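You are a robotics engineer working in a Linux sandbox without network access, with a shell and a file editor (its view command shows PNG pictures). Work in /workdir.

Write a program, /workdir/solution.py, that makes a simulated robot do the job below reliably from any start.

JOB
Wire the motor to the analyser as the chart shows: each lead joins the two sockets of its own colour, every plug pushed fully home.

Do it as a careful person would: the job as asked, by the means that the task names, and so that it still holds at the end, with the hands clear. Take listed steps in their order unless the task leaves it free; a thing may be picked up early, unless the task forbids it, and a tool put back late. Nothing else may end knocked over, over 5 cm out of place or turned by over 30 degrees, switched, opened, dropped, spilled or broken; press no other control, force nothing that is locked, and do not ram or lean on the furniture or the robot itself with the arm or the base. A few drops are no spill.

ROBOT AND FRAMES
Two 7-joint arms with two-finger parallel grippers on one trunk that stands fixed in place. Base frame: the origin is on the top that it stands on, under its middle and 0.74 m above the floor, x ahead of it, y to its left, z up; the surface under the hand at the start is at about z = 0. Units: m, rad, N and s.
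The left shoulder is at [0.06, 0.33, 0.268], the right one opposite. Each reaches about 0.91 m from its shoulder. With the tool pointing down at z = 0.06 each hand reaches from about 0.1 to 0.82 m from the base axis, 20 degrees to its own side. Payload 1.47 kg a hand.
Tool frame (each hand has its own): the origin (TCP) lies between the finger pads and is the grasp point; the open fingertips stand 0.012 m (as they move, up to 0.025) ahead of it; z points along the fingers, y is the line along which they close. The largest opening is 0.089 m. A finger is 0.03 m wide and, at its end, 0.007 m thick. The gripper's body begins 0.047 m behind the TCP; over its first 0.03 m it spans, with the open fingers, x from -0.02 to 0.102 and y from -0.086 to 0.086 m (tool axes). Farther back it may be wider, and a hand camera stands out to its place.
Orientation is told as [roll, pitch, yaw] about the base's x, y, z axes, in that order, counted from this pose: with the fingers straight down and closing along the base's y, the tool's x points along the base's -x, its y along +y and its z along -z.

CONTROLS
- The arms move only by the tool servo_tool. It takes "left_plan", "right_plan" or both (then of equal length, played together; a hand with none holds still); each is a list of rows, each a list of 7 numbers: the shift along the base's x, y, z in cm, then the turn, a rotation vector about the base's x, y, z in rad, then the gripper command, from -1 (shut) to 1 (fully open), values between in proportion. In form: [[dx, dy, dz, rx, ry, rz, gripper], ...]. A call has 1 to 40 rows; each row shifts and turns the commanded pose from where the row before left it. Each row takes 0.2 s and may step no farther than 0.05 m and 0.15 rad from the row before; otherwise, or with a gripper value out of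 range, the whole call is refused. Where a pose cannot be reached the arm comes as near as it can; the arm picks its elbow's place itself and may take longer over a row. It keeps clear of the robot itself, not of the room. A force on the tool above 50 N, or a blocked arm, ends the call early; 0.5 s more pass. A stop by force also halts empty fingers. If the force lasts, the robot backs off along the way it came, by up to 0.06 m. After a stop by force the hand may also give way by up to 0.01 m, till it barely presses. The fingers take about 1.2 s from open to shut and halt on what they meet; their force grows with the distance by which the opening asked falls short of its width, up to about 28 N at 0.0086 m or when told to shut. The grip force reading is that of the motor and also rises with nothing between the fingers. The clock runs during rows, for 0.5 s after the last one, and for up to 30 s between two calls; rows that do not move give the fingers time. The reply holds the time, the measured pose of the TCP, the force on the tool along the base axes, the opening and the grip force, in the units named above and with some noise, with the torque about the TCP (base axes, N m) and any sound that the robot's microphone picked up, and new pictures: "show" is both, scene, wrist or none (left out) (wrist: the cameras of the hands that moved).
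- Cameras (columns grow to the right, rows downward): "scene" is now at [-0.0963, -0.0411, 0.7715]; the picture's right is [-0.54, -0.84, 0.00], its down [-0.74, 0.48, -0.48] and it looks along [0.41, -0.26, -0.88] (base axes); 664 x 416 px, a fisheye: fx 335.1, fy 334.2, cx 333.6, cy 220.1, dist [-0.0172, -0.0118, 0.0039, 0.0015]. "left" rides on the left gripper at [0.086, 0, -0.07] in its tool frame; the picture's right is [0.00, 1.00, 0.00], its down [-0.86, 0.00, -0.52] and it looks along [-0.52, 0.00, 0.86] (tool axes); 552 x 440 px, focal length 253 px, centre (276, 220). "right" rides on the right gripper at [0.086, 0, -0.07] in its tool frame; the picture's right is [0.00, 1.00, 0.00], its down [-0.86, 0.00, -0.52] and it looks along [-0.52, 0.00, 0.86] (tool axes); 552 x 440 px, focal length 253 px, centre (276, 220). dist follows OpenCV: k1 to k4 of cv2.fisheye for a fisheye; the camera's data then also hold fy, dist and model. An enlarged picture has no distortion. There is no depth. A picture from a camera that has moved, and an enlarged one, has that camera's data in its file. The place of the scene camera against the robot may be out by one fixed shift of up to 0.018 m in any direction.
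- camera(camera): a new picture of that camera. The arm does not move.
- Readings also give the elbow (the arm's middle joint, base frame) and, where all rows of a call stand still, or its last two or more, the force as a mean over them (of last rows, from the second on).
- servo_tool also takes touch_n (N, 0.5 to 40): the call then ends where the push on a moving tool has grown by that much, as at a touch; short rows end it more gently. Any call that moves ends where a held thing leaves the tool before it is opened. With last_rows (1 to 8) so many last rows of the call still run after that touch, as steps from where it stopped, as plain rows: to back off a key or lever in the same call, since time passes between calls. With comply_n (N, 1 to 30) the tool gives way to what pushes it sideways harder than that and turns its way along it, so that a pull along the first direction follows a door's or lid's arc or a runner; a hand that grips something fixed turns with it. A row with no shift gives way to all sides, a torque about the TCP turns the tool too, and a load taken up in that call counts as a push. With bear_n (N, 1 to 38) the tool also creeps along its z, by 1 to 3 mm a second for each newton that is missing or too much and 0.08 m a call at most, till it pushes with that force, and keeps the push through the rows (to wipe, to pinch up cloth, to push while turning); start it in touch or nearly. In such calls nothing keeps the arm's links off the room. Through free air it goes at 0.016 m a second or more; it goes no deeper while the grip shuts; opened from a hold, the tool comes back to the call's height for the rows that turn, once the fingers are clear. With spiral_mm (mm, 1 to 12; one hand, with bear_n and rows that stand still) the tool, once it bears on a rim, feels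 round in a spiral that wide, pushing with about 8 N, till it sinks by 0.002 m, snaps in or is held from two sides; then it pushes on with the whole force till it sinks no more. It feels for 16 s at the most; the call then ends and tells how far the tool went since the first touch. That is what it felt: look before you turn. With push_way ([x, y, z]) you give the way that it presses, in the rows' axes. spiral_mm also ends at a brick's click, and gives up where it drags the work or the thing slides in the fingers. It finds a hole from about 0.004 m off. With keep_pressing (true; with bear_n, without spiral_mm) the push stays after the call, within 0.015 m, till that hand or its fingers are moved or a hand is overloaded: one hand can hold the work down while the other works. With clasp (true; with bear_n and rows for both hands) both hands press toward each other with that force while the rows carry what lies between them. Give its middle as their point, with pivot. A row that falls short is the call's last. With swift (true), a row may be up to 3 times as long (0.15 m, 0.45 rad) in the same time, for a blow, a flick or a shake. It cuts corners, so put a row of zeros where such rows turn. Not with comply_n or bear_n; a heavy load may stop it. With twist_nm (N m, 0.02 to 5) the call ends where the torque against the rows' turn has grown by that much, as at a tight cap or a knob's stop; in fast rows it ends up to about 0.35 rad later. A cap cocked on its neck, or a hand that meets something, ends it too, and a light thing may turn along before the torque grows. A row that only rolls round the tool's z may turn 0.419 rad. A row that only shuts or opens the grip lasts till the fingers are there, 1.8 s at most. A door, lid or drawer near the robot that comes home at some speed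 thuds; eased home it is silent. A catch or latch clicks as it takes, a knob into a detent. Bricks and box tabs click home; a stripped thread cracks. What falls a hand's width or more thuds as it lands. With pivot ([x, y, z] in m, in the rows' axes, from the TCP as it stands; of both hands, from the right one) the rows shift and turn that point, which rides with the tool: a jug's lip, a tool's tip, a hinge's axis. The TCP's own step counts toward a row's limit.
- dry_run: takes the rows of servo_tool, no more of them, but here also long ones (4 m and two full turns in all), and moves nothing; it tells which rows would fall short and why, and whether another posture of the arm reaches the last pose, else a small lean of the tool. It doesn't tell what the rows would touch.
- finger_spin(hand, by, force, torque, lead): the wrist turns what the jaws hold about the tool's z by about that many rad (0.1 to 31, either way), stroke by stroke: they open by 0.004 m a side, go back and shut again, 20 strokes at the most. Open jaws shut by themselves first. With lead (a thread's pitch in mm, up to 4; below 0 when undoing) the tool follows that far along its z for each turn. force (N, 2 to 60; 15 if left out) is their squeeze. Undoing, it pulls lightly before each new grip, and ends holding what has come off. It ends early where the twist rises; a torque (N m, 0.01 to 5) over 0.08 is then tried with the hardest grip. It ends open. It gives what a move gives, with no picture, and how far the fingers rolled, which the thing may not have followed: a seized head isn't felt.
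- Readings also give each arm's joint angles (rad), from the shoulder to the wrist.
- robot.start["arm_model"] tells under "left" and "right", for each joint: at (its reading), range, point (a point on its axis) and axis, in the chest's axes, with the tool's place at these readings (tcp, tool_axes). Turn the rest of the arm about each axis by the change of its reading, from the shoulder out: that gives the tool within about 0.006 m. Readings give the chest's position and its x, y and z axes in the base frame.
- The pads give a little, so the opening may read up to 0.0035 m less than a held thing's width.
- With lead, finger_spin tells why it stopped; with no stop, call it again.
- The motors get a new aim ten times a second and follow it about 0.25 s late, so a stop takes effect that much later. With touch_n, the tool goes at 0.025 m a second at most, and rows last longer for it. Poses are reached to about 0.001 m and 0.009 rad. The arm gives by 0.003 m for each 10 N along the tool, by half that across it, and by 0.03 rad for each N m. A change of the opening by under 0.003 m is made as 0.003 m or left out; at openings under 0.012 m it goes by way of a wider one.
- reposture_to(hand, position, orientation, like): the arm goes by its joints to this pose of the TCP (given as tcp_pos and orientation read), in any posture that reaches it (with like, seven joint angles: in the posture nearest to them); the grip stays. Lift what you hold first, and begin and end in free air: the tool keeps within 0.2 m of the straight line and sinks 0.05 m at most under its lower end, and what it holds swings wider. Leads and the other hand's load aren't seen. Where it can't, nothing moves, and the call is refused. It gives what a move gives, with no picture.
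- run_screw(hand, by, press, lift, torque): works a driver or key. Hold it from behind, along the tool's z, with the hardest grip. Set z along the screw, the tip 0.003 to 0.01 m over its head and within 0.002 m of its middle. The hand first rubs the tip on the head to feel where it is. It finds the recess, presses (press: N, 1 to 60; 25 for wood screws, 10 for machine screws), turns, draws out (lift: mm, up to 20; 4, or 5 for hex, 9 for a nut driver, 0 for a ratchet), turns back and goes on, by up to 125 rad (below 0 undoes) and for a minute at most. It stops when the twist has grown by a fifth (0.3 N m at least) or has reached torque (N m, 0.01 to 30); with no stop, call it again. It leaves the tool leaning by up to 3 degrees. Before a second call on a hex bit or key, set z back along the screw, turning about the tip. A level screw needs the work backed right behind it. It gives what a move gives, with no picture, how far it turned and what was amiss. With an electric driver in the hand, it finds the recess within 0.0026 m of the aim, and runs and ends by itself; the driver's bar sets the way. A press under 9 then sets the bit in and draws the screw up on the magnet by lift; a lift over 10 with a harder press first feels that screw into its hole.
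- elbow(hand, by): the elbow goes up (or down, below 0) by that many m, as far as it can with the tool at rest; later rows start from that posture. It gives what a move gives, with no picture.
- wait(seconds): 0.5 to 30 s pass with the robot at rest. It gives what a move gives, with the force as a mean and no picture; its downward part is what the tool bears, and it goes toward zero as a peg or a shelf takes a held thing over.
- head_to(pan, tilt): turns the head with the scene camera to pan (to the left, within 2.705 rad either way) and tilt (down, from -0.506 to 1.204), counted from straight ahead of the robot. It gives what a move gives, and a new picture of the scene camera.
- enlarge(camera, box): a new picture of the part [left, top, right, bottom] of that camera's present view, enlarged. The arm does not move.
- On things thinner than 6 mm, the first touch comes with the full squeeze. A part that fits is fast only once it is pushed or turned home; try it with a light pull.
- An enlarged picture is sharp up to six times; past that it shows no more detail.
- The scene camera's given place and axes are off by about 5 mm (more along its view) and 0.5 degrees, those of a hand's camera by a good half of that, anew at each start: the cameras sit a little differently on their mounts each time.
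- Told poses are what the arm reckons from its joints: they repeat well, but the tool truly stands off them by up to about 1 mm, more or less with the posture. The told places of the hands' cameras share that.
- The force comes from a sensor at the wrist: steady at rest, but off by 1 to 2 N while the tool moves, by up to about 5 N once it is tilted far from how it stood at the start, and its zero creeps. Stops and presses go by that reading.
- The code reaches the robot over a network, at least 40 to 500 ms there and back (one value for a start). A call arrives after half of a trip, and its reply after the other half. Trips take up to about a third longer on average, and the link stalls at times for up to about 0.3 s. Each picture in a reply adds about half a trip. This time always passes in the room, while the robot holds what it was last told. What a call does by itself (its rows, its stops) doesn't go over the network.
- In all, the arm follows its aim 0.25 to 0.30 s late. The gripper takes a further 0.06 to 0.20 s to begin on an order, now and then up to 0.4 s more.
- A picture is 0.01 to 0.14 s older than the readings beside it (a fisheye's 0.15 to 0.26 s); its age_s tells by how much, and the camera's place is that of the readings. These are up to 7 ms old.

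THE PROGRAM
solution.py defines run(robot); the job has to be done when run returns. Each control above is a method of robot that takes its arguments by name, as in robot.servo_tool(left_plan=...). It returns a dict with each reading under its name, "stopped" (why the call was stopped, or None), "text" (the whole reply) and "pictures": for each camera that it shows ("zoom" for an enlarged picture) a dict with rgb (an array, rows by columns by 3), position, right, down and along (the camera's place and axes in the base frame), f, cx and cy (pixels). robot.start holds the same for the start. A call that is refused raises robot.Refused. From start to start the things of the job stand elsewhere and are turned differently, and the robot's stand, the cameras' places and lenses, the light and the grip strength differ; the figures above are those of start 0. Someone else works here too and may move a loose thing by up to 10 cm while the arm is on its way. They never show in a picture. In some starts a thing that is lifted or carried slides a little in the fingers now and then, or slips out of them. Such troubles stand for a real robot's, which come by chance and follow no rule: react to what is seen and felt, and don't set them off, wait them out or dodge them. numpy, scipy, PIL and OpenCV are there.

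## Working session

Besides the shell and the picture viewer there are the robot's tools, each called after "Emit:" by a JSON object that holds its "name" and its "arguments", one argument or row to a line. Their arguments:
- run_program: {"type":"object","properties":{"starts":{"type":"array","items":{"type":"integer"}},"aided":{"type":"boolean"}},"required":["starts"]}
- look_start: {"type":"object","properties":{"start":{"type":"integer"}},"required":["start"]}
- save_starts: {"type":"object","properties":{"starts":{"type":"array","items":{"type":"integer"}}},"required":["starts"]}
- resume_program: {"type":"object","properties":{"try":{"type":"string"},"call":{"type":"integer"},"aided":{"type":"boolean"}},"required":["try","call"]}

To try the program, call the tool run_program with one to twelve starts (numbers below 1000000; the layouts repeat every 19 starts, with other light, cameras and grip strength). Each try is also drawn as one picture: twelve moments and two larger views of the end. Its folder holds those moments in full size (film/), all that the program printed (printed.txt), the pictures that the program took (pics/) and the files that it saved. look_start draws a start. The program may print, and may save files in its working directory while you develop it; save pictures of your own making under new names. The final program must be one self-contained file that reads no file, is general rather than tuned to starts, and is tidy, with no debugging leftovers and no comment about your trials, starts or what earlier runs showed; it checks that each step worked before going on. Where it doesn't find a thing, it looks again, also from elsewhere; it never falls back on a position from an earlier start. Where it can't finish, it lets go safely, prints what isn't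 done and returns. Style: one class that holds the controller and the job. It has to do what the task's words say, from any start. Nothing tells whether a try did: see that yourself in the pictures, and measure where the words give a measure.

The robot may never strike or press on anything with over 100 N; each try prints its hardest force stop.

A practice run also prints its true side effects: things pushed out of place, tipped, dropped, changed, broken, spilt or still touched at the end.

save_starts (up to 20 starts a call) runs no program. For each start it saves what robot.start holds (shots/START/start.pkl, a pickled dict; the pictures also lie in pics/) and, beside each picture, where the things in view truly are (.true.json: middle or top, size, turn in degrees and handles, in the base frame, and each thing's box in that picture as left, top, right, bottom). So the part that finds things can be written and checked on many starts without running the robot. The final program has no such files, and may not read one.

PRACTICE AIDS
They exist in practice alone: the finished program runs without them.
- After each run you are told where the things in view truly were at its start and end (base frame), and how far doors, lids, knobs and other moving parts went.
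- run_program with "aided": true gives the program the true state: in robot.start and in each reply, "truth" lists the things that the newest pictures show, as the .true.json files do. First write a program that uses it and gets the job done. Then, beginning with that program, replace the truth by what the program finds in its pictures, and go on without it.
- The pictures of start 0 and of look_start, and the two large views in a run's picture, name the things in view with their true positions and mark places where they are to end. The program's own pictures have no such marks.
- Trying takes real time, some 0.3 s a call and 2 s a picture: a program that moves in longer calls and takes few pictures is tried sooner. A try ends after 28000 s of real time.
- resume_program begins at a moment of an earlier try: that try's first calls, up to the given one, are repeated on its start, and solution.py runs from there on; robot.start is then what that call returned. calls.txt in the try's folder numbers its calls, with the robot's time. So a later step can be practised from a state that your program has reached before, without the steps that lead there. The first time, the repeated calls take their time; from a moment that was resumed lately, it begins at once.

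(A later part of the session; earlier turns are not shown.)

Emit:
{"name": "run_program", "arguments": {
  "starts": [1044,1053,1054,1055,1056,1057,1058,1059,1060,1061,1062,1063]
}}

```text
start 1044: the program ran to its end; ended at 1867 s after 916 calls; force stops 0; side effects: none; picture: runs/075_start1044/film.png
truly, at the start (base frame, m): blue phase lead middle [0.218, -0.152, 0.003]; blue phase plug middle [0.124, -0.099, 0.006], turned 72.0 degrees; blue phase plug middle [0.111, -0.139, 0.006], turned 72.0 degrees; yellow phase lead middle [0.26, 0.293, 0.003]; yellow phase plug middle [0.155, 0.319, 0.006], turned 87.0 degrees; yellow phase plug middle [0.152, 0.278, 0.006], turned 87.0 degrees; orange phase lead middle [0.351, 0.266, 0.004]; orange phase plug middle [0.246, 0.295, 0.007], turned 85.0 degrees; orange phase plug middle [0.243, 0.253, 0.006], turned 86.0 degrees; sensor lead middle [0.375, -0.248, 0.003]; sensor plug middle [0.269, -0.248, 0.006], turned 101.0 degrees; sensor plug middle [0.277, -0.289, 0.006], turned 101.0 degrees; wiring chart middle [0.564, 0.11, 0.133], turned -98.0 degrees; motor test rig middle [0.278, 0.03, 0.027], turned -97.0 degrees
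truly, at the end (base frame, m): blue phase lead middle [0.193, 0.069, 0.096]; blue phase plug middle [0.234, -0.029, 0.054], turned -98.0 degrees; blue phase plug middle [0.258, 0.158, 0.054], turned -55.0 degrees; yellow phase lead middle [0.191, 0.035, 0.091]; yellow phase plug middle [0.23, -0.059, 0.054], turned -17.0 degrees; yellow phase plug middle [0.254, 0.128, 0.054], turned -137.0 degrees; orange phase lead middle [0.195, 0.018, 0.075]; orange phase plug middle [0.226, -0.088, 0.054], turned 134.0 degrees; orange phase plug middle [0.251, 0.098, 0.054], turned -49.0 degrees; sensor lead middle [0.187, 0.035, 0.064]; sensor plug middle [0.238, 0.003, 0.057], turned -99.0 degrees; sensor plug middle [0.246, 0.066, 0.057], turned -98.0 degrees; wiring chart middle [0.564, 0.11, 0.133], turned -98.0 degrees
setback: stopped in row 4 (right hand): the held thing left the tool; the commanded pose is now the measured one

start 1053: the program ran to its end; ended at 1620 s after 872 calls; force stops 0; side effects: none; picture: runs/075_start1053/film.png
truly, at the start (base frame, m): blue phase lead middle [0.286, -0.238, 0.003]; blue phase plug middle [0.178, -0.24, 0.006], turned 102.0 degrees; blue phase plug middle [0.187, -0.281, 0.006], turned 102.0 degrees; yellow phase lead middle [0.405, 0.237, 0.003]; yellow phase plug middle [0.31, 0.288, 0.006], turned 72.0 degrees; yellow phase plug middle [0.297, 0.248, 0.006], turned 72.0 degrees; orange phase lead middle [0.273, 0.161, 0.003]; orange phase plug middle [0.171, 0.198, 0.006], turned 81.0 degrees; orange phase plug middle [0.165, 0.156, 0.006], turned 81.0 degrees; sensor lead middle [0.328, -0.337, 0.003]; sensor plug middle [0.219, -0.331, 0.006], turned 110.0 degrees; sensor plug middle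 [0.233, -0.37, 0.006], turned 110.0 degrees; wiring chart middle [0.479, -0.104, 0.133], turned -89.0 degrees; motor test rig middle [0.201, -0.036, 0.027], turned -86.0 degrees
truly, at the end (base frame, m): blue phase lead middle [0.109, -0.015, 0.093]; blue phase plug middle [0.17, -0.103, 0.054], turned -89.0 degrees; blue phase plug middle [0.157, 0.085, 0.054], turned -52.0 degrees; yellow phase lead middle [0.115, -0.045, 0.083]; yellow phase plug middle [0.172, -0.133, 0.054], turned -92.0 degrees; yellow phase plug middle [0.159, 0.055, 0.054], turned -35.0 degrees; orange phase lead middle [0.113, -0.07, 0.097]; orange phase plug middle [0.174, -0.162, 0.054], turned -114.0 degrees; orange phase plug middle [0.161, 0.025, 0.054], turned -84.0 degrees; sensor lead middle [0.113, -0.038, 0.071]; sensor plug middle [0.168, -0.071, 0.057], turned -87.0 degrees; sensor plug middle [0.163, -0.007, 0.057], turned -84.0 degrees; wiring chart middle [0.479, -0.104, 0.133], turned -89.0 degrees

start 1054: the program ran to its end; ended at 2081 s after 967 calls; force stops 0; side effects: none; picture: runs/075_start1054/film.png
truly, at the start (base frame, m): blue phase lead middle [0.393, -0.293, 0.003]; blue phase plug middle [0.315, -0.218, 0.006], turned 57.0 degrees; blue phase plug middle [0.293, -0.254, 0.006], turned 57.0 degrees; yellow phase lead middle [0.438, 0.296, 0.003]; yellow phase plug middle [0.333, 0.322, 0.006], turned 88.0 degrees; yellow phase plug middle [0.331, 0.28, 0.006], turned 88.0 degrees; orange phase lead middle [0.366, 0.166, 0.003]; orange phase plug middle [0.281, 0.204, 0.006], turned 53.0 degrees; orange phase plug middle [0.255, 0.17, 0.006], turned 53.0 degrees; sensor lead middle [0.27, -0.328, 0.003]; sensor plug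 middle [0.188, -0.262, 0.006], turned 62.0 degrees; sensor plug middle [0.168, -0.299, 0.006], turned 62.0 degrees; wiring chart middle [0.604, -0.08, 0.133], turned -99.0 degrees; motor test rig middle [0.372, -0.007, 0.027], turned -91.0 degrees
truly, at the end (base frame, m): blue phase lead middle [0.284, 0.021, 0.091]; blue phase plug middle [0.335, -0.071, 0.054], turned -94.0 degrees; blue phase plug middle [0.338, 0.117, 0.054], turned -44.0 degrees; yellow phase lead middle [0.286, -0.009, 0.081]; yellow phase plug middle [0.335, -0.101, 0.054], turned -97.0 degrees; yellow phase plug middle [0.337, 0.087, 0.054], turned -43.0 degrees; orange phase lead middle [0.282, -0.046, 0.099]; orange phase plug middle [0.335, -0.131, 0.054], turned -78.0 degrees; orange phase plug middle [0.337, 0.057, 0.054], turned -91.0 degrees; sensor lead middle [0.279, -0.008, 0.066]; sensor plug middle [0.336, -0.039, 0.057], turned -91.0 degrees; sensor plug middle [0.337, 0.025, 0.057], turned -93.0 degrees; wiring chart middle [0.604, -0.08, 0.133], turned -99.0 degrees
setback: stopped in row 1 (right hand): the held thing left the tool; the commanded pose is now the measured one

start 1055: the program ran to its end; ended at 1649 s after 933 calls; force stops 0; side effects: none; picture: runs/075_start1055/film.png
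truly, at the start (base frame, m): blue phase lead middle [0.273, -0.223, 0.005]; blue phase plug middle [0.17, -0.184, 0.006], turned 87.0 degrees; blue phase plug middle [0.168, -0.226, 0.006], turned 87.0 degrees; yellow phase lead middle [0.364, 0.288, 0.003]; yellow phase plug middle [0.26, 0.317, 0.006], turned 85.0 degrees; yellow phase plug middle [0.257, 0.275, 0.006], turned 85.0 degrees; orange phase lead middle [0.291, 0.16, 0.003]; orange phase plug middle [0.184, 0.143, 0.006], turned 110.0 degrees; orange phase plug middle [0.199, 0.104, 0.006], turned 110.0 degrees; sensor lead middle [0.323, -0.251, 0.003]; sensor plug middle [0.218, -0.266, 0.006], turned 109.0 degrees; sensor plug middle [0.232, -0.305, 0.006], turned 109.0 degrees; wiring chart middle [0.619, 0.051, 0.133], turned -93.0 degrees; motor test rig middle [0.335, -0.048, 0.027], turned -91.0 degrees
truly, at the end (base frame, m): blue phase lead middle [0.247, -0.013, 0.086]; blue phase plug middle [0.298, -0.111, 0.054], turned -96.0 degrees; blue phase plug middle [0.301, 0.077, 0.054], turned -72.0 degrees; yellow phase lead middle [0.247, -0.05, 0.088]; yellow phase plug middle [0.298, -0.141, 0.054], turned -94.0 degrees; yellow phase plug middle [0.3, 0.047, 0.054], turned -44.0 degrees; orange phase lead middle [0.245, -0.079, 0.089]; orange phase plug middle [0.297, -0.171, 0.054], turned -91.0 degrees; orange phase plug middle [0.3, 0.017, 0.054], turned -47.0 degrees; sensor lead middle [0.236, -0.041, 0.083]; sensor plug middle [0.298, -0.079, 0.057], turned -90.0 degrees; sensor plug middle [0.299, -0.015, 0.057], turned -89.0 degrees

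start 1056: the program ran to its end; ended at 1868 s after 1020 calls; force stops 0; side effects: none; picture: runs/075_start1056/film.png
truly, at the start (base frame, m): blue phase lead middle [0.378, -0.234, 0.042]; blue phase plug middle [0.302, -0.218, 0.006], turned 86.0 degrees; blue phase plug middle [0.299, -0.26, 0.006], turned 86.0 degrees; yellow phase lead middle [0.331, 0.35, 0.003]; yellow phase plug middle [0.23, 0.311, 0.006], turned 122.0 degrees; yellow phase plug middle [0.252, 0.276, 0.006], turned 122.0 degrees; orange phase lead middle [0.237, 0.238, 0.003]; orange phase plug middle [0.129, 0.23, 0.006], turned 105.0 degrees; orange phase plug middle [0.14, 0.189, 0.006], turned 105.0 degrees; sensor lead middle [0.296, -0.317, 0.003]; sensor plug middle [0.2, -0.361, 0.006], turned 125.0 degrees; sensor plug middle [0.224, -0.395, 0.006], turned 125.0 degrees; wiring chart middle [0.497, -0.076, 0.133], turned -98.0 degrees; motor test rig middle [0.208, -0.028, 0.027], turned -102.0 degrees
truly, at the end (base frame, m): blue phase lead middle [0.145, 0.019, 0.071]; blue phase plug middle [0.16, -0.083, 0.054], turned -62.0 degrees; blue phase plug middle [0.198, 0.101, 0.054], turned 171.0 degrees; yellow phase lead middle [0.12, -0.017, 0.084]; yellow phase plug middle [0.154, -0.112, 0.054], turned -105.0 degrees; yellow phase plug middle [0.192, 0.072, 0.054], turned -55.0 degrees; orange phase lead middle [0.122, -0.03, 0.079]; orange phase plug middle [0.148, -0.142, 0.054], turned -146.0 degrees; orange phase plug middle [0.186, 0.042, 0.054], turned -97.0 degrees; sensor lead middle [0.126, -0.019, 0.07]; sensor plug middle [0.166, -0.052, 0.057], turned -102.0 degrees; sensor plug middle [0.179, 0.011, 0.057], turned -100.0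 degrees; wiring chart middle [0.497, -0.076, 0.133], turned -98.0 degrees
setback: the blue plug is caught askew
setback: the blue plug is caught askew

start 1057: the program ran to its end; ended at 1853 s after 987 calls; force stops 0; side effects: none; picture: runs/075_start1057/film.png
truly, at the start (base frame, m): blue phase lead middle [0.32, -0.234, 0.003]; blue phase plug middle [0.232, -0.171, 0.006], turned 82.0 degrees; blue phase plug middle [0.226, -0.213, 0.006], turned 82.0 degrees; yellow phase lead middle [0.267, 0.295, 0.003]; yellow phase plug middle [0.159, 0.298, 0.006], turned 100.0 degrees; yellow phase plug middle [0.166, 0.256, 0.006], turned 100.0 degrees; orange phase lead middle [0.324, 0.234, 0.003]; orange phase plug middle [0.22, 0.204, 0.006], turned 117.0 degrees; orange phase plug middle [0.239, 0.166, 0.006], turned 117.0 degrees; sensor lead middle [0.406, -0.324, 0.003]; sensor plug middle [0.303, -0.347, 0.006], turned 114.0 degrees; sensor plug middle [0.32, -0.386, 0.006], turned 114.0 degrees; wiring chart middle [0.644, -0.029, 0.133], turned -91.0 degrees; motor test rig middle [0.363, -0.051, 0.027], turned -95.0 degrees
truly, at the end (base frame, m): blue phase lead middle [0.291, 0.001, 0.086]; blue phase plug middle [0.322, -0.111, 0.054], turned -167.0 degrees; blue phase plug middle [0.339, 0.076, 0.054], turned -139.0 degrees; yellow phase lead middle [0.289, -0.048, 0.073]; yellow phase plug middle [0.336, 0.046, 0.054], turned -50.0 degrees; yellow phase plug middle [0.319, -0.141, 0.054], turned -64.0 degrees; orange phase lead middle [0.273, -0.069, 0.089]; orange phase plug middle [0.316, -0.171, 0.054], turned -139.0 degrees; orange phase plug middle [0.334, 0.016, 0.054], turned -92.0 degrees; sensor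 lead middle [0.279, -0.056, 0.057]; sensor plug middle [0.324, -0.08, 0.057], turned -95.0 degrees; sensor plug middle [0.33, -0.016, 0.057], turned -95.0 degrees
setback: the left hand or its lead is caught

start 1058: the program ran to its end; ended at 1667 s after 906 calls; force stops 0; side effects: none; picture: runs/075_start1058/film.png
truly, at the start (base frame, m): blue phase lead middle [0.265, -0.204, 0.005]; blue phase plug middle [0.156, -0.189, 0.006], turned 112.0 degrees; blue phase plug middle [0.171, -0.228, 0.006], turned 112.0 degrees; yellow phase lead middle [0.298, 0.301, 0.003]; yellow phase plug middle [0.193, 0.276, 0.006], turned 114.0 degrees; yellow phase plug middle [0.21, 0.238, 0.006], turned 114.0 degrees; orange phase lead middle [0.336, 0.165, 0.003]; orange phase plug middle [0.228, 0.169, 0.006], turned 99.0 degrees; orange phase plug middle [0.235, 0.127, 0.006], turned 99.0 degrees; sensor lead middle [0.269, -0.254, 0.003]; sensor plug middle [0.169, -0.288, 0.006], turned 120.0 degrees; sensor plug middle [0.189, -0.324, 0.006], turned 120.0 degrees; motor test rig middle [0.39, -0.04, 0.027], turned -83.0 degrees; wiring chart middle [0.641, -0.013, 0.133], turned -96.0 degrees
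truly, at the end (base frame, m): blue phase lead middle [0.299, -0.015, 0.083]; blue phase plug middle [0.362, -0.108, 0.054], turned -105.0 degrees; blue phase plug middle [0.34, 0.079, 0.054], turned -73.0 degrees; yellow phase lead middle [0.302, -0.052, 0.088]; yellow phase plug middle [0.366, -0.138, 0.054], turned -86.0 degrees; yellow phase plug middle [0.343, 0.049, 0.054], turned -46.0 degrees; orange phase lead middle [0.305, -0.076, 0.098]; orange phase plug middle [0.37, -0.167, 0.054], turned -127.0 degrees; orange phase plug middle [0.347, 0.019, 0.054], turned -80.0 degrees; sensor lead middle [0.292, -0.047, 0.078]; sensor plug middle [0.359, -0.076, 0.057], turned -82.0 degrees; sensor plug middle [0.351, -0.013, 0.057], turned -82.0 degrees

start 1059: the program ran to its end; ended at 1880 s after 961 calls; force stops 0; side effects: none; picture: runs/075_start1059/film.png
truly, at the start (base frame, m): blue phase lead middle [0.238, -0.223, 0.003]; blue phase plug middle [0.127, -0.214, 0.006], turned 113.0 degrees; blue phase plug middle [0.144, -0.253, 0.006], turned 113.0 degrees; yellow phase lead middle [0.255, 0.274, 0.003]; yellow phase plug middle [0.149, 0.297, 0.006], turned 89.0 degrees; yellow phase plug middle [0.148, 0.256, 0.006], turned 89.0 degrees; orange phase lead middle [0.192, 0.102, 0.003]; orange phase plug middle [0.112, 0.091, 0.006], turned 73.0 degrees; orange phase plug middle [0.1, 0.051, 0.006], turned 73.0 degrees; sensor lead middle [0.447, -0.339, 0.003]; sensor plug middle [0.341, -0.341, 0.006], turned 103.0 degrees; sensor plug middle [0.35, -0.382, 0.006], turned 103.0 degrees; wiring chart middle [0.568, 0.014, 0.133], turned -92.0 degrees; motor test rig middle [0.28, -0.044, 0.027], turned -99.0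 degrees
truly, at the end (base frame, m): blue phase lead middle [0.198, 0.007, 0.091]; blue phase plug middle [0.235, -0.102, 0.054], turned -132.0 degrees; blue phase plug middle [0.264, 0.084, 0.054], turned -95.0 degrees; yellow phase lead middle [0.21, -0.038, 0.074]; yellow phase plug middle [0.26, 0.055, 0.054], turned -55.0 degrees; yellow phase plug middle [0.23, -0.131, 0.054], turned -63.0 degrees; orange phase lead middle [0.188, -0.067, 0.094]; orange phase plug middle [0.226, -0.161, 0.054], turned -102.0 degrees; orange phase plug middle [0.255, 0.025, 0.054], turned -78.0 degrees; sensor lead middle [0.196, -0.031, 0.054]; sensor plug middle [0.24, -0.07, 0.057], turned -99.0 degrees; sensor plug middle [0.25, -0.007, 0.057], turned -97.0 degrees
setback: the black plug is caught askew

start 1060: the program ran to its end; ended at 1845 s after 978 calls; force stops 0; side effects: none; picture: runs/075_start1060/film.png
truly, at the start (base frame, m): blue phase lead middle [0.152, -0.227, 0.005]; blue phase plug middle [0.052, -0.179, 0.006], turned 89.0 degrees; blue phase plug middle [0.051, -0.221, 0.006], turned 89.0 degrees; yellow phase lead middle [0.348, 0.339, 0.003]; yellow phase plug middle [0.241, 0.356, 0.006], turned 92.0 degrees; yellow phase plug middle [0.243, 0.314, 0.006], turned 92.0 degrees; orange phase lead middle [0.331, 0.197, 0.003]; orange phase plug middle [0.235, 0.225, 0.006], turned 80.0 degrees; orange phase plug middle [0.228, 0.184, 0.006], turned 80.0 degrees; sensor lead middle [0.253, -0.323, 0.003]; sensor plug middle [0.175, -0.252, 0.006], turned 59.0 degrees; sensor plug middle [0.154, -0.288, 0.006], turned 59.0 degrees; wiring chart middle [0.51, 0.006, 0.133], turned -84.0 degrees; motor test rig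 middle [0.279, -0.041, 0.027], turned -100.0 degrees
truly, at the end (base frame, m): blue phase lead middle [0.206, 0.013, 0.069]; blue phase plug middle [0.233, -0.098, 0.054], turned -157.0 degrees; blue phase plug middle [0.265, 0.087, 0.054], turned -99.0 degrees; yellow phase lead middle [0.193, -0.03, 0.08]; yellow phase plug middle [0.228, -0.127, 0.054], turned -105.0 degrees; yellow phase plug middle [0.259, 0.058, 0.054], turned -53.0 degrees; orange phase lead middle [0.19, -0.046, 0.08]; orange phase plug middle [0.223, -0.157, 0.054], turned 170.0 degrees; orange phase plug middle [0.254, 0.028, 0.054], turned -55.0 degrees; sensor lead middle [0.186, -0.037, 0.07]; sensor plug middle [0.238, -0.066, 0.057], turned -100.0 degrees; sensor plug middle [0.249, -0.003, 0.057], turned -102.0 degrees

start 1061: the program ran to its end; ended at 1650 s after 851 calls; force stops 0; side effects: none; picture: runs/075_start1061/film.png
truly, at the start (base frame, m): blue phase lead middle [0.441, -0.217, 0.003]; blue phase plug middle [0.333, -0.211, 0.006], turned 98.0 degrees; blue phase plug middle [0.339, -0.253, 0.006], turned 98.0 degrees; yellow phase lead middle [0.305, 0.308, 0.003]; yellow phase plug middle [0.211, 0.36, 0.006], turned 72.0 degrees; yellow phase plug middle [0.198, 0.321, 0.006], turned 72.0 degrees; orange phase lead middle [0.243, 0.228, 0.003]; orange phase plug middle [0.143, 0.269, 0.006], turned 79.0 degrees; orange phase plug middle [0.134, 0.228, 0.006], turned 79.0 degrees; sensor lead middle [0.281, -0.304, 0.003]; sensor plug middle [0.196, -0.241, 0.006], turned 65.0 degrees; sensor plug middle [0.178, -0.279, 0.006], turned 65.0 degrees; wiring chart middle [0.535, 0.059, 0.133], turned -91.0 degrees; motor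 test rig middle [0.27, 0.008, 0.027], turned -106.0 degrees
truly, at the end (base frame, m): blue phase lead middle [0.196, 0.059, 0.072]; blue phase plug middle [0.218, -0.044, 0.054], turned -137.0 degrees; blue phase plug middle [0.27, 0.137, 0.054], turned -103.0 degrees; yellow phase lead middle [0.199, 0.022, 0.074]; yellow phase plug middle [0.262, 0.108, 0.054], turned -62.0 degrees; yellow phase plug middle [0.21, -0.073, 0.054], turned -71.0 degrees; orange phase lead middle [0.209, -0.007, 0.088]; orange phase plug middle [0.254, 0.079, 0.054], turned -61.0 degrees; orange phase plug middle [0.202, -0.101, 0.054], turned -63.0 degrees; sensor lead middle [0.187, 0.025, 0.056]; sensor plug middle [0.227, -0.013, 0.057], turned -106.0 degrees; sensor plug middle [0.245, 0.048, 0.057], turned -107.0 degrees; wiring chart middle [0.535, 0.059, 0.133], turned -91.0 degrees

start 1062: the program ran to its end; ended at 1718 s after 904 calls; force stops 0; side effects: none; picture: runs/075_start1062/film.png
truly, at the start (base frame, m): blue phase lead middle [0.26, -0.175, 0.003]; blue phase plug middle [0.169, -0.113, 0.006], turned 74.0 degrees; blue phase plug middle [0.157, -0.153, 0.006], turned 74.0 degrees; yellow phase lead middle [0.31, 0.278, 0.003]; yellow phase plug middle [0.206, 0.309, 0.006], turned 85.0 degrees; yellow phase plug middle [0.202, 0.267, 0.006], turned 85.0 degrees; orange phase lead middle [0.419, 0.203, 0.003]; orange phase plug middle [0.316, 0.239, 0.006], turned 82.0 degrees; orange phase plug middle [0.31, 0.198, 0.006], turned 82.0 degrees; sensor lead middle [0.454, -0.418, 0.003]; sensor plug middle [0.377, -0.345, 0.006], turned 58.0 degrees; sensor plug middle [0.355, -0.381, 0.006], turned 58.0 degrees;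 motor test rig middle [0.364, -0.037, 0.027], turned -75.0 degrees; wiring chart middle [0.643, -0.091, 0.133], turned -97.0 degrees
truly, at the end (base frame, m): blue phase lead middle [0.28, -0.022, 0.085]; blue phase plug middle [0.345, -0.108, 0.054], turned 153.0 degrees; blue phase plug middle [0.298, 0.074, 0.054], turned -28.0 degrees; yellow phase lead middle [0.279, -0.061, 0.083]; yellow phase plug middle [0.353, -0.137, 0.054], turned -79.0 degrees; yellow phase plug middle [0.306, 0.045, 0.054], turned -70.0 degrees; orange phase lead middle [0.287, -0.091, 0.089]; orange phase plug middle [0.361, -0.166, 0.054], turned -77.0 degrees; orange phase plug middle [0.313, 0.016, 0.054], turned -30.0 degrees; sensor lead middle [0.273, -0.07, 0.077]; sensor plug middle [0.337, -0.077, 0.057], turned -76.0 degrees; sensor plug middle [0.321, -0.015, 0.057], turned -76.0 degrees; wiring chart middle [0.643, -0.091, 0.133], turned -97.0 degrees
setback: the blue plug is not seen hanging at the catching place

start 1063: the program ran to its end; ended at 1555 s after 850 calls; force stops 0; side effects: none; picture: runs/075_start1063/film.png
truly, at the start (base frame, m): blue phase lead middle [0.218, -0.152, 0.003]; blue phase plug middle [0.124, -0.099, 0.006], turned 72.0 degrees; blue phase plug middle [0.111, -0.139, 0.006], turned 72.0 degrees; yellow phase lead middle [0.26, 0.292, 0.003]; yellow phase plug middle [0.155, 0.319, 0.006], turned 87.0 degrees; yellow phase plug middle [0.153, 0.278, 0.006], turned 87.0 degrees; orange phase lead middle [0.351, 0.266, 0.004]; orange phase plug middle [0.247, 0.294, 0.007], turned 85.0 degrees; orange phase plug middle [0.243, 0.252, 0.006], turned 86.0 degrees; sensor lead middle [0.375, -0.248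, 0.003]; sensor plug middle [0.269, -0.248, 0.006], turned 101.0 degrees; sensor plug middle [0.277, -0.289, 0.006], turned 101.0 degrees; wiring chart middle [0.564, 0.11, 0.133], turned -98.0 degrees; motor test rig middle [0.278, 0.03, 0.027], turned -97.0 degrees
truly, at the end (base frame, m): blue phase lead middle [0.195, 0.075, 0.09]; blue phase plug middle [0.234, -0.029, 0.054], turned -141.0 degrees; blue phase plug middle [0.259, 0.158, 0.054], turned -95.0 degrees; yellow phase lead middle [0.19, 0.045, 0.088]; yellow phase plug middle [0.23, -0.058, 0.054], turned -143.0 degrees; yellow phase plug middle [0.254, 0.128, 0.054], turned -103.0 degrees; orange phase lead middle [0.186, 0.014, 0.091]; orange phase plug middle [0.226, -0.088, 0.054], turned -132.0 degrees; orange phase plug middle [0.251, 0.098, 0.054], turned -93.0 degrees; sensor lead middle [0.181, 0.036, 0.076]; sensor plug middle [0.238, 0.003, 0.057], turned -99.0 degrees; sensor plug middle [0.246, 0.066, 0.057], turned -98.0 degrees; wiring chart middle [0.564, 0.11, 0.133], turned -98.0 degrees
```

```bash
cd /workdir; cat endpics.py; python3 endpics.py 075_start1044 075_start1053 075_start1054 075_start1055 075_start1056 075_start1057; cp tmp/m.png tmp/m1.png; python3 endpics.py 075_start1058 075_start1059 075_start1060 075_start1061 075_start1062 075_start1063; cp tmp/m.png tmp/m2.png
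```

```text
import sys,glob,cv2,numpy as np
rows=[]
for r in sys.argv[1:]:
    for d in sorted(glob.glob('runs/%s*'%r)):
        P=sorted(glob.glob(d+'/pics/*.png'),key=lambda f:int(f.split('/')[-1].split('_')[0]))[-8:]
        import json
        H=[p for p in P if json.load(open(p[:-4]+'.json'))['position'][2]<0.5][-2:]
        ims=[cv2.resize(cv2.imread(p),(640,510)) for p in H]
        cv2.putText(ims[0],d[5:],(5,20),0,0.7,(0,0,255),2); rows.append(np.hstack(ims))
cv2.imwrite('tmp/m.png',np.vstack(rows))
```

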